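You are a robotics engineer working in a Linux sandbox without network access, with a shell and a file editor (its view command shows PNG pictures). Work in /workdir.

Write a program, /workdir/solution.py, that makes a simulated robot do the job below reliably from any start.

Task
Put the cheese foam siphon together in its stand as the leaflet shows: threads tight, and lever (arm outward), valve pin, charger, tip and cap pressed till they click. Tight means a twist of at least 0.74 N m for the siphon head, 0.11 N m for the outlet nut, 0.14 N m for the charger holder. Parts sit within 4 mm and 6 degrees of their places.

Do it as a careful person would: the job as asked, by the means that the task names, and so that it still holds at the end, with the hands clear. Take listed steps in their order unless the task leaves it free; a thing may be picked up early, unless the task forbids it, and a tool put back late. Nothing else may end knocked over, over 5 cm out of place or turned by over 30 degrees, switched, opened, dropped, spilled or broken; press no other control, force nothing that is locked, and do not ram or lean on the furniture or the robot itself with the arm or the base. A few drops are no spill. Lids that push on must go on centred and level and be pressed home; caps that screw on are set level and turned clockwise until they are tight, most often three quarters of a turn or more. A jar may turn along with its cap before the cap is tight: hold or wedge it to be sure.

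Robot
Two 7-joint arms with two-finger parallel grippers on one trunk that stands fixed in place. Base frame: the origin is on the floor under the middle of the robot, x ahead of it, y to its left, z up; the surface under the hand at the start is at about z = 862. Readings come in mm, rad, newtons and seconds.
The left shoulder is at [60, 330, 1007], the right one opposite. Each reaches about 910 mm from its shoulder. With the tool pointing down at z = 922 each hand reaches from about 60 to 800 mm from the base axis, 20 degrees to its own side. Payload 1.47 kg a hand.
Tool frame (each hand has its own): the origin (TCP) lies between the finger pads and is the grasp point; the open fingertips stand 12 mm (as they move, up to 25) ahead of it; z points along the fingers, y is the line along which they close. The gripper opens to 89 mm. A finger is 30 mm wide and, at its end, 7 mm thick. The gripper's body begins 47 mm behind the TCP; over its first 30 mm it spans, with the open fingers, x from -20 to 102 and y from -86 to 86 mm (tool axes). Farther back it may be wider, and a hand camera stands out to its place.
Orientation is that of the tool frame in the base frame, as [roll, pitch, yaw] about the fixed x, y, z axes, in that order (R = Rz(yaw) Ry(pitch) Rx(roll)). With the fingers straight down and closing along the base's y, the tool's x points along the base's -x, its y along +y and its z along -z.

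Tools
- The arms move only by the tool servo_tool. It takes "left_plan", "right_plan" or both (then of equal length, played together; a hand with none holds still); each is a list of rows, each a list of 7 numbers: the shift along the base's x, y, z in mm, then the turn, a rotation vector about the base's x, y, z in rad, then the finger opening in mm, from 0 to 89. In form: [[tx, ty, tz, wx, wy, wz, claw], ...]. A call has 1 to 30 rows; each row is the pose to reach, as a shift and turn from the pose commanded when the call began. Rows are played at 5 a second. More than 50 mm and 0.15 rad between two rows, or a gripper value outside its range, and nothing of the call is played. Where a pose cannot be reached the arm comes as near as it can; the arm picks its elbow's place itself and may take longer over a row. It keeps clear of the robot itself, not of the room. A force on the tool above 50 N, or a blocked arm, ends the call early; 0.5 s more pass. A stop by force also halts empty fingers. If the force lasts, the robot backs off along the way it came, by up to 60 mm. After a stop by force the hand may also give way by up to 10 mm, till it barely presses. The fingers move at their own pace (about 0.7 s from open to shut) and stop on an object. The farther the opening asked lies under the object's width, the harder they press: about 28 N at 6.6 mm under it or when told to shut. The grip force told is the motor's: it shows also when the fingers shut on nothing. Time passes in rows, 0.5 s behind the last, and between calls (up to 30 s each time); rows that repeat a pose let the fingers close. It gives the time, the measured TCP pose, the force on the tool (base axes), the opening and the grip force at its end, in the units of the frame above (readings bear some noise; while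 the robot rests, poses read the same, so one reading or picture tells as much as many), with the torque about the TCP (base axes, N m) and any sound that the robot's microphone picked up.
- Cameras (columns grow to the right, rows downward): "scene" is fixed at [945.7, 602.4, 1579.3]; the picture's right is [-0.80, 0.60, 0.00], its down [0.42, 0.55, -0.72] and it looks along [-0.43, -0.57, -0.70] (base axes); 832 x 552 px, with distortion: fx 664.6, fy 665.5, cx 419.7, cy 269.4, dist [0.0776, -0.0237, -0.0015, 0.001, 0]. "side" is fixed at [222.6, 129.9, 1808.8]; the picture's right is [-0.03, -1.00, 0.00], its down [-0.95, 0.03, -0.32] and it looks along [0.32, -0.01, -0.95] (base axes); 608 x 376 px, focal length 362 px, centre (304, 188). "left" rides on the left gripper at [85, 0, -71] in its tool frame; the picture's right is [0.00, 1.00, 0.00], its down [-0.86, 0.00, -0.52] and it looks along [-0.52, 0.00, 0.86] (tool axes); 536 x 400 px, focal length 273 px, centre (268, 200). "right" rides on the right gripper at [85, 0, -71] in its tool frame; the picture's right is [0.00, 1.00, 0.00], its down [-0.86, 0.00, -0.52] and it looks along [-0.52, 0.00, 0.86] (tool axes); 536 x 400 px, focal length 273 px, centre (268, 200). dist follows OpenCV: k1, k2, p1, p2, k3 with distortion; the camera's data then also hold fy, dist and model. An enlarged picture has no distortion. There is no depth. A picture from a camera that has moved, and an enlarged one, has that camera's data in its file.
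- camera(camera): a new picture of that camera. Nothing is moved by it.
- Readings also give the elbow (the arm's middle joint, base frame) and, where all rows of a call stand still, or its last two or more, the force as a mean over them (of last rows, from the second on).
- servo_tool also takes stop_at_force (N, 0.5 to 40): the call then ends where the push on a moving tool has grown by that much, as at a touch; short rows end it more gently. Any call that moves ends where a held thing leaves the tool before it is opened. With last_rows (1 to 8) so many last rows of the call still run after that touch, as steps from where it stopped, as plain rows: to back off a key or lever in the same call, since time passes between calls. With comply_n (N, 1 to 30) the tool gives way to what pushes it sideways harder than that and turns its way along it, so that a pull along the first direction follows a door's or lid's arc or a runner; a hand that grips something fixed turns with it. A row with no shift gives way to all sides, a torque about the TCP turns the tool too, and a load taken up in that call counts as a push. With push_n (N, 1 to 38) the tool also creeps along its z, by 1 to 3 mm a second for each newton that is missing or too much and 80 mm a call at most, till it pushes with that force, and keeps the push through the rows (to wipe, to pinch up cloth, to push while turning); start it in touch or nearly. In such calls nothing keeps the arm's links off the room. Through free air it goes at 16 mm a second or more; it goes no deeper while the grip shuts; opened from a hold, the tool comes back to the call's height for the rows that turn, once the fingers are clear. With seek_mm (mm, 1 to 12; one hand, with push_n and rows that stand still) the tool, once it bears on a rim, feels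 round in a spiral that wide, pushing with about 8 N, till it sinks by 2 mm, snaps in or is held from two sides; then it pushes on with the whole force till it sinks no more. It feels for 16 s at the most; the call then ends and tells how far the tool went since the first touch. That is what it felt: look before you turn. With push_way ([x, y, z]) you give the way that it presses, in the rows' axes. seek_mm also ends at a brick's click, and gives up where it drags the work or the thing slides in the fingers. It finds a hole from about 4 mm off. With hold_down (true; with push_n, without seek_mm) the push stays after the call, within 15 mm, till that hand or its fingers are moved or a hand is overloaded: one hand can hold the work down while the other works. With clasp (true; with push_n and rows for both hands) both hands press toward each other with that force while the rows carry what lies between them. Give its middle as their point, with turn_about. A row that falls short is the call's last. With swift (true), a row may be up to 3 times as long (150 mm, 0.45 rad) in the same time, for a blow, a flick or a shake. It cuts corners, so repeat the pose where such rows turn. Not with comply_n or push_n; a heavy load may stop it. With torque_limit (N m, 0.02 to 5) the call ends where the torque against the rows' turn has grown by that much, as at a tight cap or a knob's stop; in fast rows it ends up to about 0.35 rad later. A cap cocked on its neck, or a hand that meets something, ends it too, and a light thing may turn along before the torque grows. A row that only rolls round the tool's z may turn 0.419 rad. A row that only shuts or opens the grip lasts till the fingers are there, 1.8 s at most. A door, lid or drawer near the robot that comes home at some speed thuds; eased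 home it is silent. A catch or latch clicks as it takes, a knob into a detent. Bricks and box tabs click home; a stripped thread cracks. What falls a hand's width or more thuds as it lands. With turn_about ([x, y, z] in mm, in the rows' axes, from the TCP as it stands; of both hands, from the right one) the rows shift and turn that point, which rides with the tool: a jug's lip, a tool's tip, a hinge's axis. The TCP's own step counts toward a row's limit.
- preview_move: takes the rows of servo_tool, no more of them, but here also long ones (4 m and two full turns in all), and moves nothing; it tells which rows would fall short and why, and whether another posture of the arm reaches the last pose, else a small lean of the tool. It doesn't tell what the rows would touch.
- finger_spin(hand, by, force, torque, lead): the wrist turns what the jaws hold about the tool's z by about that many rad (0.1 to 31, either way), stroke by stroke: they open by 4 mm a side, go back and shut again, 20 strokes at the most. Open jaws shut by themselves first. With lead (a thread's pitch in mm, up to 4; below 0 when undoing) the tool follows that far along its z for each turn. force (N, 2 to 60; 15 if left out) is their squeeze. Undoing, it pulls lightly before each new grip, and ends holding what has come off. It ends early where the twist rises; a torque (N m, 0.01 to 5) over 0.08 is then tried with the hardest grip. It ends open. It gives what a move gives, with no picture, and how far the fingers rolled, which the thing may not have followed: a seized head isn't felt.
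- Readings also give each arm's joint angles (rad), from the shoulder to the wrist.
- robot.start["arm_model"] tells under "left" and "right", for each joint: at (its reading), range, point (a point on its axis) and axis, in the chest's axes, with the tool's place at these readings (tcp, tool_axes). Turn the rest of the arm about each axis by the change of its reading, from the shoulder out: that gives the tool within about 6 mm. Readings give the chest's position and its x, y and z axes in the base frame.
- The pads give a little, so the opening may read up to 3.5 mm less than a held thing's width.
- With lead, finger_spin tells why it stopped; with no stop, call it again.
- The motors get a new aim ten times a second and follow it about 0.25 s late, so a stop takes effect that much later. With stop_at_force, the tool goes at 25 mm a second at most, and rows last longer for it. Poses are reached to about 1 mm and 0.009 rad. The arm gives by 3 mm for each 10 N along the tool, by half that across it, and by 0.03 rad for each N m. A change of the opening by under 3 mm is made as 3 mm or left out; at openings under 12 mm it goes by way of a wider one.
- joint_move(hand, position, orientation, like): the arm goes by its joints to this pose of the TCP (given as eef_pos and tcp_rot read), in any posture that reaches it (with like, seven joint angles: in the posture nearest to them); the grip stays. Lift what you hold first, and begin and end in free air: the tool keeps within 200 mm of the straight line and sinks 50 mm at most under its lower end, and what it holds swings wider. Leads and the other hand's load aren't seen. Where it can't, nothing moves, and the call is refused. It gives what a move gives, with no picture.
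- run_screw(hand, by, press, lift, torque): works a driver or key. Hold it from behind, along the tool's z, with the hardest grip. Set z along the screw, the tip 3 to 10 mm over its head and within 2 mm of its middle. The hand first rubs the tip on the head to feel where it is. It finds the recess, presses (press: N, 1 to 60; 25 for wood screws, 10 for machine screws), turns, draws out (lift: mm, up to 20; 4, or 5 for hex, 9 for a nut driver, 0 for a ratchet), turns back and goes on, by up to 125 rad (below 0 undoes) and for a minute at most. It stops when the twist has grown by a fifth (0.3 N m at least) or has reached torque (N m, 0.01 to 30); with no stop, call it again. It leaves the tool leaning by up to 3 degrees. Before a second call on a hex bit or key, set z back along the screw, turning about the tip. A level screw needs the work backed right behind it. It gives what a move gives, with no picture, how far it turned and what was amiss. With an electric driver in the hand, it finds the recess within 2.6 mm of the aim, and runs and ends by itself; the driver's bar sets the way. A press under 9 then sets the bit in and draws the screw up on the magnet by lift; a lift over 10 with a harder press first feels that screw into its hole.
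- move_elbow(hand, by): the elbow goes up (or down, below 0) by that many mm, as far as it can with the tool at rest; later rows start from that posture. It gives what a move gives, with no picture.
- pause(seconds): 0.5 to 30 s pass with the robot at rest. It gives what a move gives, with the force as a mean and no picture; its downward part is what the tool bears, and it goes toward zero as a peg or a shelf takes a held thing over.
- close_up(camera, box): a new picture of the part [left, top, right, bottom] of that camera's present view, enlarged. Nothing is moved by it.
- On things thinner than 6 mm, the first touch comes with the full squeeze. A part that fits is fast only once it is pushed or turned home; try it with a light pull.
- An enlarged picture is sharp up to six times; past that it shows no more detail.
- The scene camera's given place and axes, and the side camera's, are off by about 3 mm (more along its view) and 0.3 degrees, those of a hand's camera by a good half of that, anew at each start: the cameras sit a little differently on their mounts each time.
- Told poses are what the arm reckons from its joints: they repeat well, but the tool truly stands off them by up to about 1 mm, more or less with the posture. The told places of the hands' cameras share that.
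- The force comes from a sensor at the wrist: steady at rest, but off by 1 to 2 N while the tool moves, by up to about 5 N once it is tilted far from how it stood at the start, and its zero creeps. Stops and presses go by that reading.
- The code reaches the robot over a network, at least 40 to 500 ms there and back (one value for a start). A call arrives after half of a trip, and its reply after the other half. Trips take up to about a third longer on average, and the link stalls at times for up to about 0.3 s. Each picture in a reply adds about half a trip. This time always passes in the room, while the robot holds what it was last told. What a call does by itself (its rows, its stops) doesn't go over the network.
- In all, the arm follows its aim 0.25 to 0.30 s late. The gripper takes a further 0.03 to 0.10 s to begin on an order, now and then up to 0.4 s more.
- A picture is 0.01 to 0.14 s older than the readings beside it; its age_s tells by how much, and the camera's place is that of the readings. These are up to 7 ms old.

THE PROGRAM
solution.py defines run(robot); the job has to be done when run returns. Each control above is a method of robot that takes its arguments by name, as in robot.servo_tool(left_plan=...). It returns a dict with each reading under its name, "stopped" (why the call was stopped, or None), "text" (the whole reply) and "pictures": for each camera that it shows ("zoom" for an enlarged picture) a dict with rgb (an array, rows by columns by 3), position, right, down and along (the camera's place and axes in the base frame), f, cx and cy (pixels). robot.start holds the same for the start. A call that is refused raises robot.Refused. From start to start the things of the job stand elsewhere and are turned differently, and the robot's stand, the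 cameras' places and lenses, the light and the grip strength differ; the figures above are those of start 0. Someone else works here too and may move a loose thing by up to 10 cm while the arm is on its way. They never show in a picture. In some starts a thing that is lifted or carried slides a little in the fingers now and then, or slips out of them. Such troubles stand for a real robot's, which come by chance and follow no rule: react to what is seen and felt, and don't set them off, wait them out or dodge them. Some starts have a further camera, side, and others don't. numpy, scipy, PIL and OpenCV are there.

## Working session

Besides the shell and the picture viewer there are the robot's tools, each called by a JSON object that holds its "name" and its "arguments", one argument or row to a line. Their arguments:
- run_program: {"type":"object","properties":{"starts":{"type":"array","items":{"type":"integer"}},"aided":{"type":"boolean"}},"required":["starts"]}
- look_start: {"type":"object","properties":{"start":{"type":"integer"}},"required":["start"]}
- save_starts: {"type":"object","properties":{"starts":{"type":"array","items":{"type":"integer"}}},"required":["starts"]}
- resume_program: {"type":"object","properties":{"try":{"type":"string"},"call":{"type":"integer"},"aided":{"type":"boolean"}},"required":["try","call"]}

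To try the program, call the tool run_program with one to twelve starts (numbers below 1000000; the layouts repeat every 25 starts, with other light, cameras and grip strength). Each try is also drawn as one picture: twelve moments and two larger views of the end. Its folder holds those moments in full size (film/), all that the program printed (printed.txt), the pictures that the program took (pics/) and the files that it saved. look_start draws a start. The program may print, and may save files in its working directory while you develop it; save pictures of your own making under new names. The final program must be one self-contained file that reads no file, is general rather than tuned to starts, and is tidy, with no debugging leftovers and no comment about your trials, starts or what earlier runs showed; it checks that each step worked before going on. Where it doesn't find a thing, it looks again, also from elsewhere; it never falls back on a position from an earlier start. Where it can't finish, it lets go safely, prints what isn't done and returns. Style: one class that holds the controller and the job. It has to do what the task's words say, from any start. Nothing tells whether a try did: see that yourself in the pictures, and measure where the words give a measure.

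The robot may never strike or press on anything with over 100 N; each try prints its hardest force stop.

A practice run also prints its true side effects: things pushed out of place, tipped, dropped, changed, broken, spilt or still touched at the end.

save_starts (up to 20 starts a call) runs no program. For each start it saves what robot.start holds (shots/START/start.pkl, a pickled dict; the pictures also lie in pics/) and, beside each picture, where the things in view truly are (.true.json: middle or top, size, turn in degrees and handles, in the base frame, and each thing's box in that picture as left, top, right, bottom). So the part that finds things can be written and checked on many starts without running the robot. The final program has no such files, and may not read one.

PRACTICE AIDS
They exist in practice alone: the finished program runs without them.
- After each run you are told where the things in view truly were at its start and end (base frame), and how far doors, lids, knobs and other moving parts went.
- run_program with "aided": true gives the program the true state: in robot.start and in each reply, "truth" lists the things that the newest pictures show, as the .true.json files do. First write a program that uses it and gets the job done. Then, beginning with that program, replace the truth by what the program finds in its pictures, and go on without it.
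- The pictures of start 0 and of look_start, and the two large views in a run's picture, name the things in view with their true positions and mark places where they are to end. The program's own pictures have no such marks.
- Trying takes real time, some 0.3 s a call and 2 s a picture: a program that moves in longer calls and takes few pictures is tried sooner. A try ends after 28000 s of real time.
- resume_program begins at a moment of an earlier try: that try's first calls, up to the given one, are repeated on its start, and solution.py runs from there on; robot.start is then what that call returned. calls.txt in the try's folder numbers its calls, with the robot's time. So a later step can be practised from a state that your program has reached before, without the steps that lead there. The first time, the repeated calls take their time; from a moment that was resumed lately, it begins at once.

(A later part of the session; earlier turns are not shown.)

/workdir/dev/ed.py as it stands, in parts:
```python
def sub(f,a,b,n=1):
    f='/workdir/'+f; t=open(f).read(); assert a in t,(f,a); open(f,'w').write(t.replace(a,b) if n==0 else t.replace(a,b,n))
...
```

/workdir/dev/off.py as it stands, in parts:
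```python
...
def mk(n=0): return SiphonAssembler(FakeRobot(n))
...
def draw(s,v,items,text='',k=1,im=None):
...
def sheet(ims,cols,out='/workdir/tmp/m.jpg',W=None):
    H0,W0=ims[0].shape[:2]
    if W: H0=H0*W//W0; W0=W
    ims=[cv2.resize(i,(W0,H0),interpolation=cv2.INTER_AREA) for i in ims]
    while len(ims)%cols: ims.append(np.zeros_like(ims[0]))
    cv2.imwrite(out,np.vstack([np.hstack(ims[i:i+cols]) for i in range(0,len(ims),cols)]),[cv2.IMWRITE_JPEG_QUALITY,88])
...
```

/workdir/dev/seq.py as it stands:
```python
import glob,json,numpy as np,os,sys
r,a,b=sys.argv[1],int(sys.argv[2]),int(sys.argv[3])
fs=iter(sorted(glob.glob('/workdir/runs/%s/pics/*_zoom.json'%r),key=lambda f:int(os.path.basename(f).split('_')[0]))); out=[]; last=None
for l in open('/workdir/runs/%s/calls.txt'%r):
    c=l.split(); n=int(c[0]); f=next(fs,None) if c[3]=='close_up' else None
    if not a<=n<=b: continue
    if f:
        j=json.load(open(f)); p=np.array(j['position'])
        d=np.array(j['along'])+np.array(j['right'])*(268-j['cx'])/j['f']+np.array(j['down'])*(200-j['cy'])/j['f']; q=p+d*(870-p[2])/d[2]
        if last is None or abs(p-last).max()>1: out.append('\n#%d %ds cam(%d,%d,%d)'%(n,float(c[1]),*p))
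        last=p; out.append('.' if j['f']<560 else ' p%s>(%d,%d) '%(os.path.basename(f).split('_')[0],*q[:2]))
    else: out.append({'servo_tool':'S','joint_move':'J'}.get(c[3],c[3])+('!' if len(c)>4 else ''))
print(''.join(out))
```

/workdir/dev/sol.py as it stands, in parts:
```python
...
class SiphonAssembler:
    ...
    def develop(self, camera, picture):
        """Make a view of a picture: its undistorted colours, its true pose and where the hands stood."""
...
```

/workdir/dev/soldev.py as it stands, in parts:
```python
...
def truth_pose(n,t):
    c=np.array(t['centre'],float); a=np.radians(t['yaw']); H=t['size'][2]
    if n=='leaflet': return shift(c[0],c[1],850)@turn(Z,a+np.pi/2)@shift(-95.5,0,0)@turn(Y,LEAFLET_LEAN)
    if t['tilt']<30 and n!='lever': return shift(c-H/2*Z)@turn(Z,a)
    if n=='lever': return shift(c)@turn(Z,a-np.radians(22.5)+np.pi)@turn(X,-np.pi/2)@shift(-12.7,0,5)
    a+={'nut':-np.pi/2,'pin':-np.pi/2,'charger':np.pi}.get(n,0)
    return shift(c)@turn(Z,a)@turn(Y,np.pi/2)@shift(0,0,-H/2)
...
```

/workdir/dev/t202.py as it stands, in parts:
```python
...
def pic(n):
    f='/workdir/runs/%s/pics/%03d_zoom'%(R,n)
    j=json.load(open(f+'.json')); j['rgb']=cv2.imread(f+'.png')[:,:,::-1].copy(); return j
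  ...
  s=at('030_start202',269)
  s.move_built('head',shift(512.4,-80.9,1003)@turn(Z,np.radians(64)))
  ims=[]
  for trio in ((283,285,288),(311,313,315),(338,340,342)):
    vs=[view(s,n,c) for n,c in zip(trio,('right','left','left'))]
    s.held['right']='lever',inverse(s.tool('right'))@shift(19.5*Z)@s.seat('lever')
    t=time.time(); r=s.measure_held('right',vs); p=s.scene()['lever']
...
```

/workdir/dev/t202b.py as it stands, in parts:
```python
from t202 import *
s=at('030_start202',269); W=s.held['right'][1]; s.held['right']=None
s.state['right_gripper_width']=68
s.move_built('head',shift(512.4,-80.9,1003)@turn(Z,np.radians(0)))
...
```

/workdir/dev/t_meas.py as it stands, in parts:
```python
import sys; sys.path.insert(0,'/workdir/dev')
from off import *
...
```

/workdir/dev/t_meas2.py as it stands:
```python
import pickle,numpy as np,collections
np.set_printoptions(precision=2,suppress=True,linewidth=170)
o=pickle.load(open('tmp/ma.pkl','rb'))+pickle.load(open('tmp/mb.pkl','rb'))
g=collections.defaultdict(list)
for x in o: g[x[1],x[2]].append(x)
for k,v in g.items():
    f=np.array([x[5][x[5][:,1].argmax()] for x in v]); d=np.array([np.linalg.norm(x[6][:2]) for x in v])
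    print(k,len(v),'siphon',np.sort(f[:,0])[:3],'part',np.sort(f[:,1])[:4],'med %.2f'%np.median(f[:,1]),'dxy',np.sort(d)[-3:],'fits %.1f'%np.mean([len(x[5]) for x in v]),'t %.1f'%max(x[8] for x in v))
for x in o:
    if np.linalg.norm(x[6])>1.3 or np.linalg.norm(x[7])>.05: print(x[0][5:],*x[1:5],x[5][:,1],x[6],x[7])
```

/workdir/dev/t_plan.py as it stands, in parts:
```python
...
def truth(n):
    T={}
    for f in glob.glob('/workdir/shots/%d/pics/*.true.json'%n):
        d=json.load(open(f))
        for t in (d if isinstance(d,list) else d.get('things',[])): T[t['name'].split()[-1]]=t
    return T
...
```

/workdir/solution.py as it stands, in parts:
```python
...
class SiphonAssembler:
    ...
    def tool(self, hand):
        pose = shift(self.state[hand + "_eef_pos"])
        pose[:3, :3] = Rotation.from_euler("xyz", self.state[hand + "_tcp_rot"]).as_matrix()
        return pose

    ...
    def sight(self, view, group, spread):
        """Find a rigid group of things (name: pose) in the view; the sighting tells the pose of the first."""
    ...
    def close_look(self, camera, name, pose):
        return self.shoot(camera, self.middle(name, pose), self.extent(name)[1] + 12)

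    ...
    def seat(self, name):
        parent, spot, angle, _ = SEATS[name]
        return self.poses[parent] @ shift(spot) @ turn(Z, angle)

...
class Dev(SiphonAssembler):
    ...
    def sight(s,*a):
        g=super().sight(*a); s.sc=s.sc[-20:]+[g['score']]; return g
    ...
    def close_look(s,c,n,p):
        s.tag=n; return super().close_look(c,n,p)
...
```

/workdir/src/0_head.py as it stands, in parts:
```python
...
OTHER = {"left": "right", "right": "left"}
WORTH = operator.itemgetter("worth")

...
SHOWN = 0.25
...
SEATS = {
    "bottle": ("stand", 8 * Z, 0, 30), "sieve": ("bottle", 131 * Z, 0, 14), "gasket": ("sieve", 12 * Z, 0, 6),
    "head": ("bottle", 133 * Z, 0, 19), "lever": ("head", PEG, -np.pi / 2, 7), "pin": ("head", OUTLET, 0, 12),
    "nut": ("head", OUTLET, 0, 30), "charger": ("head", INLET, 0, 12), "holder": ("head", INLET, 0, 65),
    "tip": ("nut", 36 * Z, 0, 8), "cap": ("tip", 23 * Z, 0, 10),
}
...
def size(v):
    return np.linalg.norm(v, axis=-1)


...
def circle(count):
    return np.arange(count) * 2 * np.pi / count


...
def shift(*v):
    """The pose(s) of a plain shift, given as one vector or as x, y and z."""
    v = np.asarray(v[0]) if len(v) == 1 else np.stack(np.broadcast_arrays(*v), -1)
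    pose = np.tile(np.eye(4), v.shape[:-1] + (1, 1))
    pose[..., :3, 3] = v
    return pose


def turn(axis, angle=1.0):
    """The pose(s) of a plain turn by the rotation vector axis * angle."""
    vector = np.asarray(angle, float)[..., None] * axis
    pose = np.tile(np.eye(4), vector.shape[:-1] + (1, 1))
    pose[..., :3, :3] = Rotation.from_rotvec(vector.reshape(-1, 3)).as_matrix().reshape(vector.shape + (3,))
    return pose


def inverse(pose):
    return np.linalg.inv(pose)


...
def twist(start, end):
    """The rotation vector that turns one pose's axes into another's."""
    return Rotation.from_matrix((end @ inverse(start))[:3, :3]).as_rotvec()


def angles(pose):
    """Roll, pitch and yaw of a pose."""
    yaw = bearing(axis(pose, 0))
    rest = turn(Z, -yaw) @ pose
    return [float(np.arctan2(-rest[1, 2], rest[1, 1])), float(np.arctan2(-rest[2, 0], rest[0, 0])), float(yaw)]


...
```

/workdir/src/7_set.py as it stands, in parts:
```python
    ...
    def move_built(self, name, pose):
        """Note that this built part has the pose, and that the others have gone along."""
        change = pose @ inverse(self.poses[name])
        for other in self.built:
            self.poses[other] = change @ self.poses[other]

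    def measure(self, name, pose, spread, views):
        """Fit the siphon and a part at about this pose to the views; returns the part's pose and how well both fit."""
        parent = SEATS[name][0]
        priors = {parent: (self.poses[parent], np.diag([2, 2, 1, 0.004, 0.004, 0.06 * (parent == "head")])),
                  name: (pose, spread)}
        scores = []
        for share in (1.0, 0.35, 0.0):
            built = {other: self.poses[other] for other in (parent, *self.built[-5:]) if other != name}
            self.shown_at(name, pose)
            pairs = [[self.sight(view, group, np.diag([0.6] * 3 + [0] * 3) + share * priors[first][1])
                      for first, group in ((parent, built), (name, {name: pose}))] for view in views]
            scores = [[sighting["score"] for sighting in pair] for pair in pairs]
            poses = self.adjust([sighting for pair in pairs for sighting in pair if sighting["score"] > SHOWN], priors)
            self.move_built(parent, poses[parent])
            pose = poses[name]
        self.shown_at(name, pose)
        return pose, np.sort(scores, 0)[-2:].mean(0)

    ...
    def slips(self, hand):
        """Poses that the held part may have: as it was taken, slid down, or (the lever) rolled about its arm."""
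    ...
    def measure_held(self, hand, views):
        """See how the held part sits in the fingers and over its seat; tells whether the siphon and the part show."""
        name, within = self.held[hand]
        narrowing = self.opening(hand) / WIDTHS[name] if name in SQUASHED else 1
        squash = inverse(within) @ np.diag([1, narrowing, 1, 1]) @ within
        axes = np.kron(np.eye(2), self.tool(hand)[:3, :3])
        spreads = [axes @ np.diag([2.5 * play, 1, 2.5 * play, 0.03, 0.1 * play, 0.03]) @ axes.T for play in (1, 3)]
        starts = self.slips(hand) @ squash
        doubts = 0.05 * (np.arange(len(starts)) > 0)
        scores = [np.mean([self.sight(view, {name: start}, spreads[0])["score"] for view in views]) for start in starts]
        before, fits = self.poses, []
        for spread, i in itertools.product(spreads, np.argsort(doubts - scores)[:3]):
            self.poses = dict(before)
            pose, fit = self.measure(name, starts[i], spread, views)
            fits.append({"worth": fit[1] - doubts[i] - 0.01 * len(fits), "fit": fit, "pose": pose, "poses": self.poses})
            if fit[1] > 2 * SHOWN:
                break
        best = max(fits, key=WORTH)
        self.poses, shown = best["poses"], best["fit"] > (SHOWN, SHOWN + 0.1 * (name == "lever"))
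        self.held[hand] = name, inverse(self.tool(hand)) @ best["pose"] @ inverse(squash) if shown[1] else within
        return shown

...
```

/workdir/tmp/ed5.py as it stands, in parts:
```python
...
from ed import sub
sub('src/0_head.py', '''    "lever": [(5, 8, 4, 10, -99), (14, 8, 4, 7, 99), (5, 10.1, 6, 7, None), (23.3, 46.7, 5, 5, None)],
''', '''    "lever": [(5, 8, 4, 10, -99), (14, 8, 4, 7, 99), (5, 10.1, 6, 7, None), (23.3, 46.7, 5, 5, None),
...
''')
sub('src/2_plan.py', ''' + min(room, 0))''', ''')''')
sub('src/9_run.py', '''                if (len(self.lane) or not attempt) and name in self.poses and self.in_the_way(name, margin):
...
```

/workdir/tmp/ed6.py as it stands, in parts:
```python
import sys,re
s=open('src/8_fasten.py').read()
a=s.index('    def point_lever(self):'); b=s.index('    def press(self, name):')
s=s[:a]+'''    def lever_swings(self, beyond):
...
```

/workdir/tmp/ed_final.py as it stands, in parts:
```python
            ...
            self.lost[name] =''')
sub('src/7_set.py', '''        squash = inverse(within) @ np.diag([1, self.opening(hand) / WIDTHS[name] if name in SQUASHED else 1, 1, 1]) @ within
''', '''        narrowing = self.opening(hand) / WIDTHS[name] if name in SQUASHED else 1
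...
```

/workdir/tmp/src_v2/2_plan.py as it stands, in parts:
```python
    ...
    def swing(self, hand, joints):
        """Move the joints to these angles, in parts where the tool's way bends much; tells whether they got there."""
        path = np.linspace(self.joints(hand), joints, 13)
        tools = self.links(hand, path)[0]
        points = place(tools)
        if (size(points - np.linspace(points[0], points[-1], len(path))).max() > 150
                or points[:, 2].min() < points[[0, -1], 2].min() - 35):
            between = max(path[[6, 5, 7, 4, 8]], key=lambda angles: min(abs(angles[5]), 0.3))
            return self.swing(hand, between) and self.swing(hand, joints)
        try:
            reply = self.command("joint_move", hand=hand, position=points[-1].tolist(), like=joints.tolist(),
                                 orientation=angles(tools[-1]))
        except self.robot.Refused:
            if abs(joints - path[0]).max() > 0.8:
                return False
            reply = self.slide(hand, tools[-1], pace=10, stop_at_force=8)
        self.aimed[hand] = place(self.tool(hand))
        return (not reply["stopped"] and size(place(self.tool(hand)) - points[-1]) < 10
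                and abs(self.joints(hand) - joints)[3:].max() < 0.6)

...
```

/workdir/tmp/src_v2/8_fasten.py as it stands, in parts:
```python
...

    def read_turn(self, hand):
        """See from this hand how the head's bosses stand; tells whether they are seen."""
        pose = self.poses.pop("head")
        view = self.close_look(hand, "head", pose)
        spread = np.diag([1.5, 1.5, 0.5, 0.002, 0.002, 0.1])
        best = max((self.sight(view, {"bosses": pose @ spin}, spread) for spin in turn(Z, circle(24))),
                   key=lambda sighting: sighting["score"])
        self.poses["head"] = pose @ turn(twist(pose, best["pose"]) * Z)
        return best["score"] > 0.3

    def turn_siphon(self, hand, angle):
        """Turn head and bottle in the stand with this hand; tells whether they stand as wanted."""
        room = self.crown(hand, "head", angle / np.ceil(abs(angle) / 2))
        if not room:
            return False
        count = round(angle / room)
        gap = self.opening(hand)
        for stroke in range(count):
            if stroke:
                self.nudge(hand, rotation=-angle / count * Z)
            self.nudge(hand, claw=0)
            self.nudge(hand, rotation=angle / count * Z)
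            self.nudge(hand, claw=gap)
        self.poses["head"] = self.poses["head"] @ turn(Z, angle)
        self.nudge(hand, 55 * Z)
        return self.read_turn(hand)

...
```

```bash
cd /workdir; cat > /tmp/e2.py <<'E'
import sys; sys.path.insert(0,'/workdir/dev')
from ed import sub
sub('src/2_plan.py','''"""Move the joints to these angles, in parts where the tool's way bends much; tells whether they got there."""''',
'''"""Move the joints to these angles, in parts where the way is long or bent; tells whether they got there."""''')
sub('src/2_plan.py','''        if (size(points - np.linspace(points[0], points[-1], len(path))).max() > 150
                or points[:, 2].min() < points[[0, -1], 2].min() - 35):
            between = max(path[[6, 5, 7, 4, 8]], key=lambda angles: min(abs(angles[5]), 0.3))
''','''        between = max(path[[6, 5, 7, 4, 8]], key=lambda angles: min(abs(angles[5]), 0.3))
        length = max(size(points - np.linspace(points[0], points[-1], len(path))).max() / 45,
                     abs(joints - path[0]).max() / 1.4)
        if length > (1 if abs(between[5]) > 0.25 else 3) or points[:, 2].min() < points[[0, -1], 2].min() - 35:
''')
f='src/8_fasten.py'
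t=open(f).read()
a=t.index("    def read_turn"); b=t.index("    def turn_siphon")
t=t[:a]+'''    def read_turn(self, hand):
        """See from this hand how the head's bosses stand; tells whether they are seen."""
        return self.fit_turn([self.close_look(hand, "head", self.poses["head"])], circle(24))

'''+t[b:]
open(f,'w').write(t)
f='src/7_set.py'
sub(f,'''    def measure(self, name, pose''','''    def fit_turn(self, views, turns):
        """Find by which of these turns the bosses, with what sits on them, suit the views; tells whether they show."""
        head = self.poses.pop("head")
        group = {"bosses": head, **{name: self.poses[name] for name in self.built[5:]}}
        spread = np.diag([1.5, 1.5, 0.5, 0.002, 0.002, 0.1])
        fits = [[self.sight(view, {name: spin @ pose for name, pose in group.items()}, spread) for view in views]
                for spin in head @ turn(Z, turns) @ inverse(head)]
        best = max(max(fits, key=lambda fit: sum(map(SCORE, fit))), key=SCORE)
        self.poses["head"] = head
        if best["score"] > 0.3:
            self.move_built("head", head @ turn(twist(head, best["pose"]) * Z))
        return best["score"] > 0.3

    def measure(self, name, pose''')
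sub(f,'''        starts = self.slips(hand) @ squash
''','''        if SEATS[name][0] == "head" and views[1:]:
            self.fit_turn(views[1:], 0.22 * np.arange(-2, 3))
        starts = self.slips(hand) @ squash
''')
sub(f,"if fit[1] > 2 * SHOWN:","if fit[1] > 0.45:")
sub('src/0_head.py','WORTH = operator.itemgetter("worth")','WORTH, SCORE = operator.itemgetter("worth"), operator.itemgetter("score")')
t=open('dev/t202.py').read()
t=t.replace("  s.move_built('head',shift(512.4,-80.9,1003)@turn(Z,np.radians(64)))\n","  W=s.held['right'][1]\n")
t=t.replace("    s.held['right']='lever',inverse(s.tool('right'))@shift(19.5*Z)@s.seat('lever')","    s.held['right']='lever',W; s.move_built('head',shift(514.8,-79,1003)@turn(Z,np.radians(53)))")
open('dev/t202.py','w').write(t)
E
python3 /tmp/e2.py && dev/mk && python3 dev/t202.py; (timeout 450 python3 dev/t_meas.py tmp/ma.pkl runs/027_* runs/030_* &  timeout 450 python3 dev/t_meas.py tmp/mb.pkl runs/024_* ; wait) 2>&1 | tail -5; python3 dev/t_meas2.py | grep -v False; awk 'length>120' solution.py; cat dev/yaws.py; python3 dev/yaws.py 030; grep tight runs/030*/printed.txt runs/029_start202/printed.txt
```

```text
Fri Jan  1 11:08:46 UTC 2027
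(283, 285, 288) [ True  True] [ -1.44   1.64 -21.36] [-0.02 -0.02  0.23] [-34.28  18.39  18.96] head [ 512.34  -80.47 1003.05] 64.0 [0.36 0.57 0.55] 4.0s
(311, 313, 315) [ True  True] [  2.04   3.39 -19.37] [ 0.   -0.02  0.2 ] [-34.27  18.31  18.57] head [ 512.4   -80.47 1002.96] 64.1 [0.29 0.64 0.56] 3.9s
(338, 340, 342) [ True  True] [  3.27   5.35 -20.36] [-0.   -0.01  0.21] [-34.27  18.13  18.1 ] head [ 512.37  -80.7  1003.02] 64.2 [0.28 0.65 0.58] 4.0s
('bottle', True) 17 siphon [0.43 0.44 0.45] part [0.39 0.44 0.45 0.46] med 0.52 dxy [0.38 0.41 0.59] fits 1.9 t 3.0
('sieve', True) 17 siphon [0.41 0.42 0.42] part [0.48 0.48 0.5  0.5 ] med 0.58 dxy [0.04 0.05 0.1 ] fits 1.0 t 0.9
('gasket', True) 20 siphon [0.33 0.35 0.36] part [0.41 0.43 0.43 0.43] med 0.50 dxy [0.2  0.32 0.37] fits 2.5 t 4.6
('head', True) 16 siphon [0.33 0.34 0.37] part [0.34 0.41 0.41 0.42] med 0.46 dxy [0.17 0.24 0.76] fits 3.2 t 8.7
('lever', True) 16 siphon [0.46 0.48 0.49] part [0.47 0.49 0.52 0.53] med 0.56 dxy [0.06 0.06 0.48] fits 1.0 t 4.4
('pin', True) 16 siphon [0.4  0.51 0.51] part [0.53 0.53 0.54 0.54] med 0.60 dxy [0.05 0.37 0.49] fits 1.0 t 3.2
('nut', True) 16 siphon [0.47 0.47 0.48] part [0.49 0.5  0.53 0.53] med 0.57 dxy [0.1  0.11 0.25] fits 1.0 t 3.5
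('charger', True) 19 siphon [0.41 0.44 0.45] part [0.55 0.56 0.57 0.59] med 0.63 dxy [0.05 0.06 0.09] fits 1.0 t 3.9
('holder', True) 16 siphon [0.46 0.47 0.48] part [0.56 0.63 0.65 0.65] med 0.70 dxy [0.05 0.08 0.12] fits 1.0 t 4.2
('tip', True) 15 siphon [0.39 0.42 0.44] part [0.49 0.56 0.58 0.6 ] med 0.65 dxy [0.05 0.1  0.14] fits 1.0 t 1.9
('cap', True) 15 siphon [0.42 0.46 0.51] part [0.57 0.6  0.66 0.69] med 0.73 dxy [0.05 0.08 0.43] fits 1.0 t 1.7
import glob,pickle,re,itertools,sys
for r in sorted(glob.glob('/workdir/runs/%s_*'%sys.argv[1])):
    P={'head':'bottle','nut':'head','holder':'head','lever':'head'}; H={n:[] for n in P}
    for f in sorted(glob.glob(r+'/v*.pkl')):
        v=pickle.load(open(f,'rb')); T=v['truth']
        for n,p in P.items():
            if n in v['built'][:-1] and '_set' in f and n in T: H[n].append(int((T[n]['yaw']-T[p]['yaw']+180)%360-180))
    print(r[-7:],' | '.join('%s %s..%s'%(n,h[:2],h[-2:]) for n,h in H.items()))
tart200 head [64, 64]..[65, 65] | nut [-72, -72]..[-72, -72] | holder []..[] | lever [2, 2]..[2, 2]
tart202 head [5, 5]..[6, 6] | nut [24, 24]..[24, 24] | holder [-175, -175]..[-175, -175] | lever [-1, -1]..[-1, -1]
runs/030_start200/printed.txt:The head is tight at 0.90 N m.
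runs/030_start200/printed.txt:The nut is tight at 0.19 N m.
runs/030_start200/printed.txt:The holder is tight at 0.25 N m.
runs/030_start202/printed.txt:The head is tight at 0.93 N m.
runs/030_start202/printed.txt:The nut is tight at 0.18 N m.
runs/030_start202/printed.txt:The holder is tight at 0.23 N m.
runs/029_start202/printed.txt:The head is tight at 0.95 N m.
```

```bash
cd /workdir; dev/mk; cp solution.py tmp/final_v3.py; rm -rf tmp/src_v3; cp -r src tmp/src_v3; timeout 400 dev/dryall 3 2>&1 | tail -3; cmp solution.py tmp/final_v3.py
```

```text
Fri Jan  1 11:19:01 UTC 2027
                                       ^^^^^^^^^^^^^^^^^^^^^^^^^^^^^^^^^^^^^^^^^^^^^^^^^^^^^^
TypeError: '>' not supported between instances of 'list' and 'tuple'
3 .calls 44 71s
```

{"name": "run_program", "arguments": {
  "starts": [200,208,209,210,211,212,213,214]
}}

```text
start 200: the program ran to its end; ended at 1473 s after 847 calls; force stops 0; side effects: none; picture: runs/035_start200/film.png
truly, at the start (base frame, mm): siphon stand middle [494.0, 105.0, 881.0], turned 10.0 degrees; siphon bottle middle [791.0, 278.0, 934.0], turned -74.0 degrees; neck sieve middle [822.0, 172.0, 871.0], turned -28.0 degrees; head gasket middle [695.0, 217.0, 867.0], turned 59.0 degrees; siphon head middle [656.0, 135.0, 884.0], turned 135.0 degrees; siphon lever middle [633.0, -83.0, 868.0], turned 147.0 degrees; brass valve pin middle [491.0, -64.0, 866.0], turned 75.0 degrees; outlet nut middle [614.0, -33.0, 873.0], turned 93.0 degrees; gas charger middle [306.0, -104.0, 871.0], turned 146.0 degrees; charger holder middle [338.0, -17.0, 875.0], turned 37.0 degrees; foam tip middle [406.0, -157.0, 871.0], turned 119.0 degrees; tip cap middle [388.0, -70.0, 871.0], turned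 2.0 degrees; small drying block middle [511.0, -158.0, 878.0], turned -135.0 degrees
truly, at the end (base frame, mm): siphon stand middle [495.0, 105.0, 881.0], turned 10.0 degrees; siphon bottle middle [494.0, 105.0, 942.0], turned -133.0 degrees; neck sieve middle [495.0, 105.0, 1010.0], turned -106.0 degrees; head gasket middle [494.0, 104.0, 1018.0], turned 59.0 degrees; siphon head middle [494.0, 105.0, 1025.0], turned -64.0 degrees; siphon lever middle [463.0, 93.0, 1031.0], turned -63.0 degrees; brass valve pin middle [487.0, 121.0, 1050.0], turned 53.0 degrees; outlet nut middle [487.0, 121.0, 1057.0], turned -143.0 degrees; gas charger middle [501.0, 92.0, 1067.0], turned -65.0 degrees; charger holder middle [501.0, 92.0, 1074.0], turned -61.0 degrees; foam tip middle [487.0, 121.0, 1088.0], turned 100.0 degrees; tip cap middle [487.0, 121.0, 1104.0], turned -4.0 degrees
The head is tight at 1.02 N m.
The lever is pressed home, with a click.
The pin is pressed home, with a click.
The nut is tight at 0.28 N m.
The charger is pressed home, with a click.
The holder is tight at 0.24 N m.
The tip is pressed home, with a click.
The cap is pressed home, with a click.
The siphon is put together.

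start 208: the program ran to its end; ended at 1503 s after 823 calls; force stops 0; side effects: none; picture: runs/035_start208/film.png
truly, at the start (base frame, mm): siphon stand middle [697.0, -13.0, 881.0], turned 58.0 degrees; siphon bottle middle [534.0, 283.0, 934.0], turned 171.0 degrees; neck sieve middle [489.0, -201.0, 871.0], turned 80.0 degrees; head gasket middle [583.0, 196.0, 867.0], turned -114.0 degrees; siphon head middle [669.0, 219.0, 884.0], turned -179.0 degrees; siphon lever middle [655.0, 108.0, 868.0], turned -51.0 degrees; brass valve pin middle [570.0, -208.0, 866.0], turned -33.0 degrees; outlet nut middle [504.0, -266.0, 873.0], turned 84.0 degrees; gas charger middle [685.0, 116.0, 871.0], turned 71.0 degrees; charger holder middle [641.0, -171.0, 875.0], turned -98.0 degrees; foam tip middle [551.0, -75.0, 871.0], turned -157.0 degrees; tip cap middle [533.0, 15.0, 871.0], turned 135.0 degrees
truly, at the end (base frame, mm): siphon stand middle [512.0, 75.0, 881.0], turned 60.0 degrees; siphon bottle middle [513.0, 75.0, 942.0], turned 116.0 degrees; neck sieve middle [513.0, 75.0, 1010.0], turned 67.0 degrees; head gasket middle [513.0, 74.0, 1018.0], turned -163.0 degrees; siphon head middle [513.0, 75.0, 1025.0], turned 128.0 degrees; siphon lever middle [541.0, 94.0, 1031.0], turned 129.0 degrees; brass valve pin middle [523.0, 62.0, 1050.0], turned -103.0 degrees; outlet nut middle [523.0, 62.0, 1057.0], turned -176.0 degrees; gas charger middle [504.0, 87.0, 1067.0], turned 110.0 degrees; charger holder middle [504.0, 87.0, 1074.0], turned -65.0 degrees; foam tip middle [523.0, 62.0, 1088.0], turned -53.0 degrees; tip cap middle [523.0, 62.0, 1104.0], turned 129.0 degrees
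The head has slipped from the fingers.
The head is tight at 1.02 N m.
The lever is pressed home, with a click.
The pin is pressed home, with a click.
The nut is tight at 0.20 N m.
The charger is pressed home, with a click.
The holder has slipped from the fingers.
The holder is tight at 0.24 N m.
The tip is pressed home, with a click.
The cap is pressed home, with a click.
The siphon is put together.

start 209: the program ran to its end; ended at 1438 s after 787 calls; force stops 0; side effects: none; picture: runs/035_start209/film.png
truly, at the start (base frame, mm): siphon stand middle [603.0, -80.0, 881.0], turned 37.0 degrees; siphon bottle middle [671.0, -176.0, 934.0], turned 137.0 degrees; neck sieve middle [538.0, 12.0, 871.0], turned -112.0 degrees; head gasket middle [797.0, 8.0, 867.0], turned -166.0 degrees; siphon head middle [721.0, 164.0, 884.0], turned -44.0 degrees; siphon lever middle [449.0, -268.0, 868.0], turned -54.0 degrees; brass valve pin middle [368.0, -106.0, 866.0], turned 159.0 degrees; outlet nut middle [477.0, -51.0, 873.0], turned 45.0 degrees; gas charger middle [508.0, -159.0, 871.0], turned 177.0 degrees; charger holder middle [613.0, 83.0, 875.0], turned -79.0 degrees; foam tip middle [782.0, -108.0, 871.0], turned 80.0 degrees; tip cap middle [369.0, -198.0, 871.0], turned -32.0 degrees; small drying block middle [547.0, -264.0, 878.0], turned -135.0 degrees
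truly, at the end (base frame, mm): siphon stand middle [487.0, -118.0, 881.0], turned 37.0 degrees; siphon bottle middle [487.0, -117.0, 942.0], turned 155.0 degrees; neck sieve middle [487.0, -117.0, 1010.0], turned -137.0 degrees; head gasket middle [487.0, -117.0, 1018.0], turned 160.0 degrees; siphon head middle [487.0, -117.0, 1025.0], turned 91.0 degrees; siphon lever middle [521.0, -120.0, 1031.0], turned 89.0 degrees; brass valve pin middle [487.0, -134.0, 1050.0], turned -119.0 degrees; outlet nut middle [487.0, -134.0, 1057.0], turned 168.0 degrees; gas charger middle [487.0, -102.0, 1067.0], turned 151.0 degrees; charger holder middle [487.0, -102.0, 1074.0], turned 86.0 degrees; foam tip middle [487.0, -134.0, 1088.0], turned -76.0 degrees; tip cap middle [487.0, -134.0, 1104.0], turned 41.0 degrees; small drying block middle [545.0, -290.0, 878.0], turned -134.0 degrees
The head is tight at 1.01 N m.
The lever is pressed home, with a click.
The pin is pressed home, with a click.
The nut is tight at 0.19 N m.
The charger is pressed home, with a click.
The holder is tight at 0.21 N m.
The tip is pressed home, with a click.
The cap is pressed home, with a click.
The siphon is put together.

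start 210: the program ran to its end; ended at 1223 s after 689 calls; force stops 0; side effects: none; picture: runs/035_start210/film.png
truly, at the start (base frame, mm): siphon stand middle [517.0, 92.0, 881.0], turned -167.0 degrees; siphon bottle middle [485.0, 235.0, 934.0], turned -145.0 degrees; neck sieve middle [493.0, 366.0, 871.0], turned 92.0 degrees; head gasket middle [406.0, -26.0, 867.0], turned 19.0 degrees; siphon head middle [587.0, 298.0, 884.0], turned 101.0 degrees; siphon lever middle [627.0, 72.0, 868.0], turned 152.0 degrees; brass valve pin middle [496.0, -16.0, 866.0], turned -142.0 degrees; outlet nut middle [401.0, 141.0, 873.0], turned 65.0 degrees; gas charger middle [652.0, 220.0, 871.0], turned 141.0 degrees; charger holder middle [489.0, -83.0, 875.0], turned 3.0 degrees; foam tip middle [414.0, -172.0, 871.0], turned -139.0 degrees; tip cap middle [382.0, 250.0, 871.0], turned 14.0 degrees; small drying block middle [623.0, -100.0, 878.0], turned -90.0 degrees
truly, at the end (base frame, mm): siphon stand middle [517.0, 92.0, 881.0], turned -167.0 degrees; siphon bottle middle [517.0, 92.0, 942.0], turned -144.0 degrees; neck sieve middle [517.0, 92.0, 1010.0], turned 62.0 degrees; head gasket middle [517.0, 91.0, 1018.0], turned 35.0 degrees; siphon head middle [517.0, 92.0, 1025.0], turned -107.0 degrees; siphon lever middle [486.0, 105.0, 1031.0], turned -107.0 degrees; brass valve pin middle [522.0, 108.0, 1050.0], turned 25.0 degrees; outlet nut middle [522.0, 108.0, 1057.0], turned -28.0 degrees; gas charger middle [513.0, 78.0, 1067.0], turned 77.0 degrees; charger holder middle [513.0, 78.0, 1074.0], turned -90.0 degrees; foam tip middle [522.0, 108.0, 1088.0], turned 56.0 degrees; tip cap middle [522.0, 108.0, 1104.0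], turned 103.0 degrees
The head is tight at 0.96 N m.
The lever is pressed home, with a click.
The pin is pressed home, with a click.
The nut is tight at 0.19 N m.
The charger is pressed home, with a click.
The holder is tight at 0.23 N m.
The tip is pressed home, with a click.
The cap is pressed home, with a click.
The siphon is put together.

start 211: the program ran to its end; ended at 1620 s after 747 calls; force stops 0; side effects: none; picture: runs/035_start211/film.png
truly, at the start (base frame, mm): siphon stand middle [625.0, -47.0, 881.0], turned 81.0 degrees; siphon bottle middle [470.0, -145.0, 934.0], turned 36.0 degrees; neck sieve middle [448.0, 45.0, 871.0], turned 148.0 degrees; head gasket middle [661.0, 246.0, 867.0], turned 137.0 degrees; siphon head middle [580.0, 115.0, 884.0], turned 117.0 degrees; siphon lever middle [713.0, -103.0, 868.0], turned 112.0 degrees; brass valve pin middle [548.0, 55.0, 866.0], turned 67.0 degrees; outlet nut middle [585.0, -253.0, 873.0], turned 77.0 degrees; gas charger middle [421.0, -56.0, 871.0], turned -80.0 degrees; charger holder middle [490.0, 0.0, 875.0], turned -145.0 degrees; foam tip middle [357.0, -156.0, 871.0], turned -137.0 degrees; tip cap middle [647.0, -192.0, 871.0], turned 90.0 degrees; small drying block middle [511.0, -228.0, 878.0], turned -135.0 degrees
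truly, at the end (base frame, mm): siphon stand middle [514.0, -86.0, 881.0], turned 81.0 degrees; siphon bottle middle [515.0, -87.0, 942.0], turned 53.0 degrees; neck sieve middle [516.0, -86.0, 1010.0], turned 159.0 degrees; head gasket middle [516.0, -87.0, 1018.0], turned 162.0 degrees; siphon head middle [515.0, -87.0, 1025.0], turned -64.0 degrees; siphon lever middle [484.0, -99.0, 1031.0], turned -64.0 degrees; brass valve pin middle [508.0, -71.0, 1050.0], turned 59.0 degrees; outlet nut middle [508.0, -71.0, 1057.0], turned 156.0 degrees; gas charger middle [522.0, -100.0, 1067.0], turned -74.0 degrees; charger holder middle [522.0, -100.0, 1074.0], turned -105.0 degrees; foam tip middle [508.0, -71.0, 1088.0], turned 99.0 degrees; tip cap middle [508.0, -71.0, 1104.0], turned -136.0 degrees; small drying block middle [511.0, -228.0, 878.0], turned -135.0 degrees
The head is tight at 0.94 N m.
The lever is pressed home, with a click.
The pin is pressed home, with a click.
The nut is tight at 0.18 N m.
The charger is pressed home, with a click.
The holder is tight at 0.27 N m.
The tip is pressed home, with a click.
The cap is pressed home, with a click.
The siphon is put together.

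start 212: the program ran to its end; ended at 1331 s after 687 calls; force stops 0; side effects: none; picture: runs/035_start212/film.png
truly, at the start (base frame, mm): siphon stand middle [466.0, -16.0, 881.0], turned 128.0 degrees; siphon bottle middle [793.0, 115.0, 934.0], turned 70.0 degrees; neck sieve middle [558.0, 59.0, 871.0], turned 176.0 degrees; head gasket middle [720.0, 197.0, 867.0], turned 120.0 degrees; siphon head middle [659.0, 52.0, 884.0], turned 132.0 degrees; siphon lever middle [672.0, -196.0, 868.0], turned -99.0 degrees; brass valve pin middle [626.0, -136.0, 866.0], turned 138.0 degrees; outlet nut middle [723.0, -45.0, 873.0], turned 27.0 degrees; gas charger middle [620.0, -53.0, 871.0], turned -55.0 degrees; charger holder middle [356.0, -114.0, 875.0], turned 53.0 degrees; foam tip middle [522.0, -107.0, 871.0], turned -4.0 degrees; tip cap middle [421.0, -216.0, 871.0], turned -58.0 degrees; small drying block middle [511.0, -228.0, 878.0], turned -135.0 degrees
truly, at the end (base frame, mm): siphon stand middle [466.0, -16.0, 881.0], turned 128.0 degrees; siphon bottle middle [465.0, -16.0, 942.0], turned 72.0 degrees; neck sieve middle [465.0, -16.0, 1010.0], turned -139.0 degrees; head gasket middle [465.0, -17.0, 1018.0], turned 148.0 degrees; siphon head middle [465.0, -16.0, 1025.0], turned -3.0 degrees; siphon lever middle [459.0, -49.0, 1031.0], turned -7.0 degrees; brass valve pin middle [448.0, -15.0, 1050.0], turned -66.0 degrees; outlet nut middle [448.0, -15.0, 1057.0], turned -156.0 degrees; gas charger middle [480.0, -17.0, 1067.0], turned -52.0 degrees; charger holder middle [480.0, -17.0, 1074.0], turned -46.0 degrees; foam tip middle [448.0, -15.0, 1088.0], turned -165.0 degrees; tip cap middle [448.0, -15.0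, 1104.0], turned -90.0 degrees; small drying block middle [511.0, -228.0, 878.0], turned -135.0 degrees
The head is tight at 1.07 N m.
The lever is pressed home, with a click.
The pin is pressed home, with a click.
The nut is tight at 0.19 N m.
The charger is pressed home, with a click.
The holder is tight at 0.24 N m.
The tip is pressed home, with a click.
The cap is pressed home, with a click.
The siphon is put together.

start 213: the program ran to its end; ended at 1234 s after 729 calls; force stops 0; side effects: none; picture: runs/035_start213/film.png
truly, at the start (base frame, mm): siphon stand middle [460.0, 19.0, 881.0], turned 90.0 degrees; siphon bottle middle [578.0, 112.0, 934.0], turned 158.0 degrees; neck sieve middle [446.0, 337.0, 871.0], turned -119.0 degrees; head gasket middle [446.0, 230.0, 867.0], turned 14.0 degrees; siphon head middle [595.0, 271.0, 884.0], turned 124.0 degrees; siphon lever middle [357.0, -101.0, 868.0], turned -173.0 degrees; brass valve pin middle [451.0, -212.0, 866.0], turned 129.0 degrees; outlet nut middle [492.0, -170.0, 873.0], turned 95.0 degrees; gas charger middle [320.0, -60.0, 871.0], turned 37.0 degrees; charger holder middle [587.0, -286.0, 875.0], turned 149.0 degrees; foam tip middle [348.0, 93.0, 871.0], turned 83.0 degrees; tip cap middle [656.0, -92.0, 871.0], turned -63.0 degrees; small drying block middle [573.0, -150.0, 878.0], turned -90.0 degrees
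truly, at the end (base frame, mm): siphon stand middle [460.0, 19.0, 881.0], turned 90.0 degrees; siphon bottle middle [461.0, 19.0, 942.0], turned 155.0 degrees; neck sieve middle [462.0, 19.0, 1010.0], turned -167.0 degrees; head gasket middle [461.0, 19.0, 1018.0], turned -31.0 degrees; siphon head middle [461.0, 19.0, 1025.0], turned -108.0 degrees; siphon lever middle [431.0, 32.0, 1031.0], turned -109.0 degrees; brass valve pin middle [467.0, 35.0, 1050.0], turned -46.0 degrees; outlet nut middle [467.0, 35.0, 1057.0], turned -137.0 degrees; gas charger middle [457.0, 5.0, 1067.0], turned -121.0 degrees; charger holder middle [457.0, 5.0, 1074.0], turned -85.0 degrees; foam tip middle [467.0, 35.0, 1088.0], turned 57.0 degrees; tip cap middle [467.0, 35.0, 1104.0], turned 24.0 degrees
The head is tight at 0.88 N m.
The lever is pressed home, with a click.
The pin is pressed home, with a click.
The nut is tight at 0.20 N m.
The charger is pressed home, with a click.
The holder is tight at 0.21 N m.
The tip is pressed home, with a click.
The cap is pressed home, with a click.
The siphon is put together.

start 214: the program ran to its end; ended at 1408 s after 876 calls; force stops 0; side effects: none; picture: runs/035_start214/film.png
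truly, at the start (base frame, mm): siphon stand middle [575.0, 4.0, 881.0], turned 158.0 degrees; siphon bottle middle [708.0, 97.0, 934.0], turned 14.0 degrees; neck sieve middle [475.0, 110.0, 871.0], turned 63.0 degrees; head gasket middle [685.0, 216.0, 867.0], turned 152.0 degrees; siphon head middle [789.0, 159.0, 884.0], turned 62.0 degrees; siphon lever middle [455.0, -190.0, 870.0], turned 143.0 degrees; brass valve pin middle [540.0, 201.0, 866.0], turned 4.0 degrees; outlet nut middle [378.0, -38.0, 873.0], turned -112.0 degrees; gas charger middle [467.0, -103.0, 871.0], turned 166.0 degrees; charger holder middle [484.0, -300.0, 875.0], turned 36.0 degrees; foam tip middle [385.0, 60.0, 871.0], turned 162.0 degrees; tip cap middle [610.0, -113.0, 871.0], turned -54.0 degrees; small drying block middle [484.0, -208.0, 878.0], turned -134.0 degrees
truly, at the end (base frame, mm): siphon stand middle [480.0, -25.0, 881.0], turned 158.0 degrees; siphon bottle middle [481.0, -25.0, 942.0], turned 75.0 degrees; neck sieve middle [481.0, -24.0, 1010.0], turned 99.0 degrees; head gasket middle [481.0, -25.0, 1018.0], turned 98.0 degrees; siphon head middle [481.0, -25.0, 1025.0], turned -125.0 degrees; siphon lever middle [456.0, -3.0, 1031.0], turned -125.0 degrees; brass valve pin middle [491.0, -11.0, 1050.0], turned 67.0 degrees; outlet nut middle [491.0, -11.0, 1057.0], turned -119.0 degrees; gas charger middle [473.0, -37.0, 1067.0], turned -108.0 degrees; charger holder middle [473.0, -37.0, 1074.0], turned -118.0 degrees; foam tip middle [491.0, -11.0, 1088.0], turned 52.0 degrees; tip cap middle [491.0, -11.0, 1104.0], turned -29.0 degrees; small drying block middle [484.0, -208.0, 878.0], turned -134.0 degrees
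The gasket has slipped from the fingers.
The head is tight at 0.93 N m.
The lever is pressed home, with a click.
The pin is pressed home, with a click.
The nut is tight at 0.18 N m.
The charger is pressed home, with a click.
The holder is tight at 0.22 N m.
The tip is pressed home, with a click.
The cap is pressed home, with a click.
The siphon is put together.
```

```bash
cd /workdir; grep -n "def measure" -A3 dev/dry*.py | head; python3 dev/seq.py 035_start209 1 460 | cut -c1-150 | head -110; ls runs/035_start209/film; grep -l "start9$\|start34$\|start59$" -r /dev/null; ls -d runs/*_start9 runs/*_start34 2>/dev/null
```

```text
40:    def measure(s,name,pose,spread,views):
41-        if len(views)<2+(name not in s.built): s.out.append('VIEWS%d'%len(views))
42-        return pose,[True,True]
43-    def reach(s,hand,routes,costs=0.0,**o):
JJJJ
#5 10s cam(633,-75,1325).....J
#11 16s cam(729,57,1242)....J
#16 19s cam(510,-178,1241).... p023>(608,-71)  p024>(548,-260)  p025>(654,-201) 
#23 26s cam(729,57,1242) p026>(722,169) 
#24 27s cam(510,-178,1241) p028>(534,24) 
#25 27s cam(729,57,1242) p029>(404,-73) 
#26 28s cam(510,-178,1241) p030>(550,7)  p031>(572,59) 
#28 29s cam(729,57,1242) p032>(591,-97) 
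#29 31s cam(510,-178,1241) p033>(540,16) 
#30 31s cam(729,57,1242) p034>(796,9)  p036>(611,87)  p037>(510,-151) 
#33 36s cam(510,-178,1241) p038>(370,-193)  p039>(372,-103)  p041>(479,-47) 
#36 43s cam(729,57,1242) p042>(782,-105) 
#37 50s cam(510,-178,1241) p044>(451,-262) 
#38 53s cam(729,57,1242) p046>(825,-175) 
#39 54s cam(510,-178,1241) p047>(697,-305) 
#40 54s cam(729,57,1242) p048>(844,-143) 
#41 55s cam(510,-178,1241) p049>(409,-370)  p051>(713,-283)  p052>(745,-237) 
#44 70s cam(729,57,1242) p053>(722,169) 
#45 71s cam(510,-178,1241) p055>(599,-80) 
#46 72s cam(729,57,1242) p056>(587,-94) 
#47 72s cam(510,-178,1241) p057>(618,-61)  p058>(736,-221) JJJ
#52 80s cam(731,-218,1145) p063>(729,-214) JJJ
#56 88s cam(724,165,1135) p068>(720,166) J
#58 92s cam(586,-107,1093) p071>(606,-76) JJ
#61 98s cam(600,57,1049) p075>(600,-84) JJJJ
#66 106s cam(469,-80,1050) p081>(611,-81) JJ
#69 111s cam(671,40,1049) p085>(601,-81) JJJJ
#74 118s cam(633,-57,1092) p091>(601,-77) JJ
#77 123s cam(487,-13,1049) p094>(611,-83) JJJJ
#82 131s cam(604,-209,1050) p100>(604,-66) JJJJ
#87 139s cam(486,-145,1048) p106>(608,-74) SJ
#90 172s cam(420,9,1015) p110>(477,-51) SSSSSJSSSSSJJ
#104 215s cam(588,-158,1013) p127>(506,-153) SSSSSJSSSSSJJ
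#118 263s cam(603,7,1020).SSSSSSSSSJ
#129 284s cam(491,-110,1173) p155>(486,-114) SJJ
#133 291s cam(633,-238,1087).SSSSSJJS
#142 304s cam(488,-142,1138).JJJJ
#147 312s cam(329,-58,990).JJJJJ
#153 322s cam(601,-18,1028).SSSSSJJJ
#162 342s cam(548,-8,1069).JJJJ
#167 350s cam(372,-74,1069).JJJJSJJ
#175 364s cam(610,56,1021) p205>(536,15) SSSSSJJS
#184 378s cam(568,-91,1133) p215>(368,-147) JJ
#187 383s cam(516,50,1077) p218>(402,-614) JJJJJ
#193 393s cam(330,-56,1079) p225>(968,-291) SSSSSJJJJ
#203 411s cam(507,6,1136) p236>(463,-251) JJ
#206 416s cam(338,-115,1104) p239>(720,-116) SJJJ
#211 423s cam(804,7,1041) p244>(796,12) SSSSSJJS
#220 438s cam(510,-141,1166) p254>(462,-80) SJJ
#224 446s cam(403,-260,1079) p258>(742,329) JJJJ
#229 453s cam(570,-258,1083) p263>(232,333) SSSSSSSSSSSSSSSSSSSSS
#251 482s cam(511,-144,1164) p287>(461,-79) JJJJ
#256 490s cam(403,-260,1078) p292>(743,327) JJJJ
#261 498s cam(570,-260,1081) p297>(229,330) SSSSSJJJ
#270 512s cam(608,-114,1144) p307>(342,-114) J
#272 514s cam(506,4,1143) p309>(462,-256) JJSJJ
#278 524s cam(765,156,1030) p315>(717,168) SSSSSJJS
#287 539s cam(530,-158,1151).JJ
#290 544s cam(464,-234,1157) p328>(513,39) JJJJ
#295 554s cam(315,-261,1099) p333>(888,222) SSSSSJJSJJJSSSJJS
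#313 589s cam(465,-32,1138) p352>(514,-231) SSSSSSSSSSSSSSSSSSSSSSSSSSSSSSSSSS
#348 646s cam(569,-99,1149) p389>(384,-133) JJSJ
#353 655s cam(550,-10,1150) p394>(411,-248) J
#355 658s cam(393,-38,1152) p396>(605,-215) JJSJ
#360 669s cam(533,-197,1012) p402>(450,-264) SSSSSJJJS
#370 690s cam(554,-207,946) p412>(587,-271) JJ
#373 697s cam(387,-117,1179) p416>(685,-120) J
#375 700s cam(570,-11,1177) p418>(421,-270) SSSSSSSJJJ
#386 721s cam(405,-76,1157) p429>(668,-171) J
#388 723s cam(542,2,1156) p431>(494,-271) JJSJJ
#394 735s cam(591,-117,1186) p438>(385,-109) SSSSSSJJJJ
#405 757s cam(400,-117,1158) p449>(680,-119) JJ
#408 762s cam(500,4,1157) p452>(550,-275) JJSJJJ
#415 775s cam(406,-12,1012) p460>(369,-101) SSSSSJJJS
#425 792s cam(446,-214,1175) p470>(552,0) JJ
#428 797s cam(394,-56,1184) p473>(628,-250) J
#430 800s cam(468,-13,1184) p475>(520,-311) SSSSSSSJJSJJ
#443 825s cam(405,-109,1205) p489>(557,-123) SSSSSSJJJJ
#454 847s cam(366,-131,1177) p500>(666,-132) J
#456 851s cam(428,-25,1176) p502>(577,-287) JJSJ
00_0s.png
01_37s.png
02_84s.png
03_126s.png
04_222s.png
05_347s.png
06_535s.png
07_731s.png
08_949s.png
09_1109s.png
10_1295s.png
11_1438s.png
runs/017_start34
runs/018_start34
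runs/019_start34
runs/020_start34
```

View /workdir/runs/035_start209/film.png

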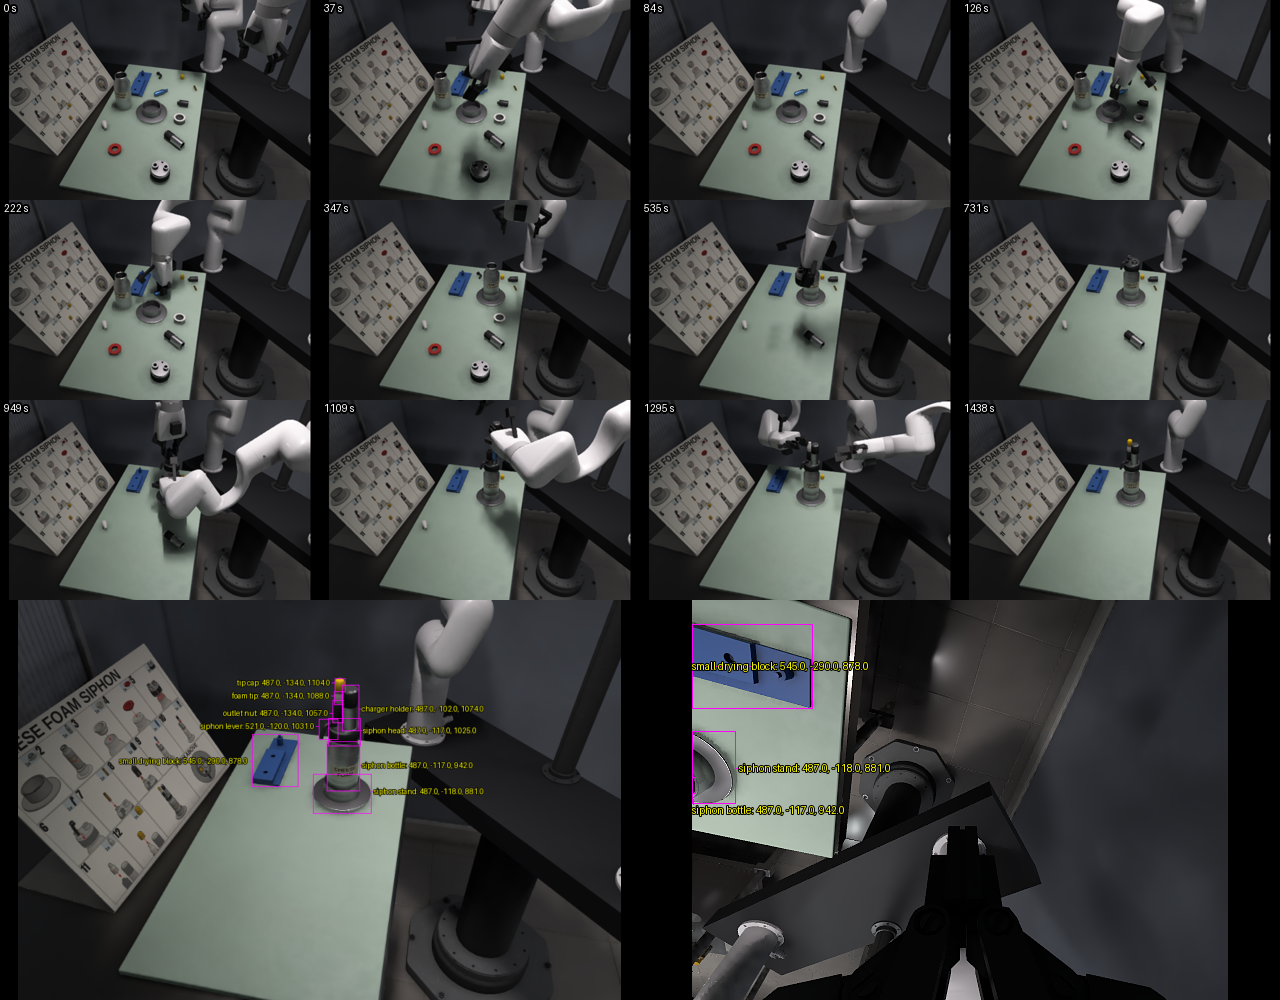

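```bash
cd /workdir; sed -i 's/return pose,\[True,True\]/return pose,np.ones(2)\n    def fit_turn(s,*a): return True/' dev/dry*.py; cat > dev/t209.py <<'E'
import sys; sys.path.insert(0,'/workdir/dev')
import t202
from t202 import *
t202.R='035_start209'
s=mk(9); from t_plan import truth
B=truth_pose('block',truth(9)['block']); ims=[]
for n in (24,287,333,352,394,396,402,418):
    j=pic(n); v=s.develop('scene',j)
    ims.append(draw(s,v,[('block',B,(0,0,255))],str(n)))
for f in ('05_347s','06_535s','07_731s','08_949s'):
    im=cv2.imread('/workdir/runs/035_start209/film/%s.png'%f); h,w=im.shape[:2]; ims.append(cv2.resize(im[int(h*.28):int(h*.56),int(w*.35):int(w*.6)],(536,400))*2)
sheet(ims,4,W=330)
E
python3 dev/t209.py
```

```text
(no output)
```

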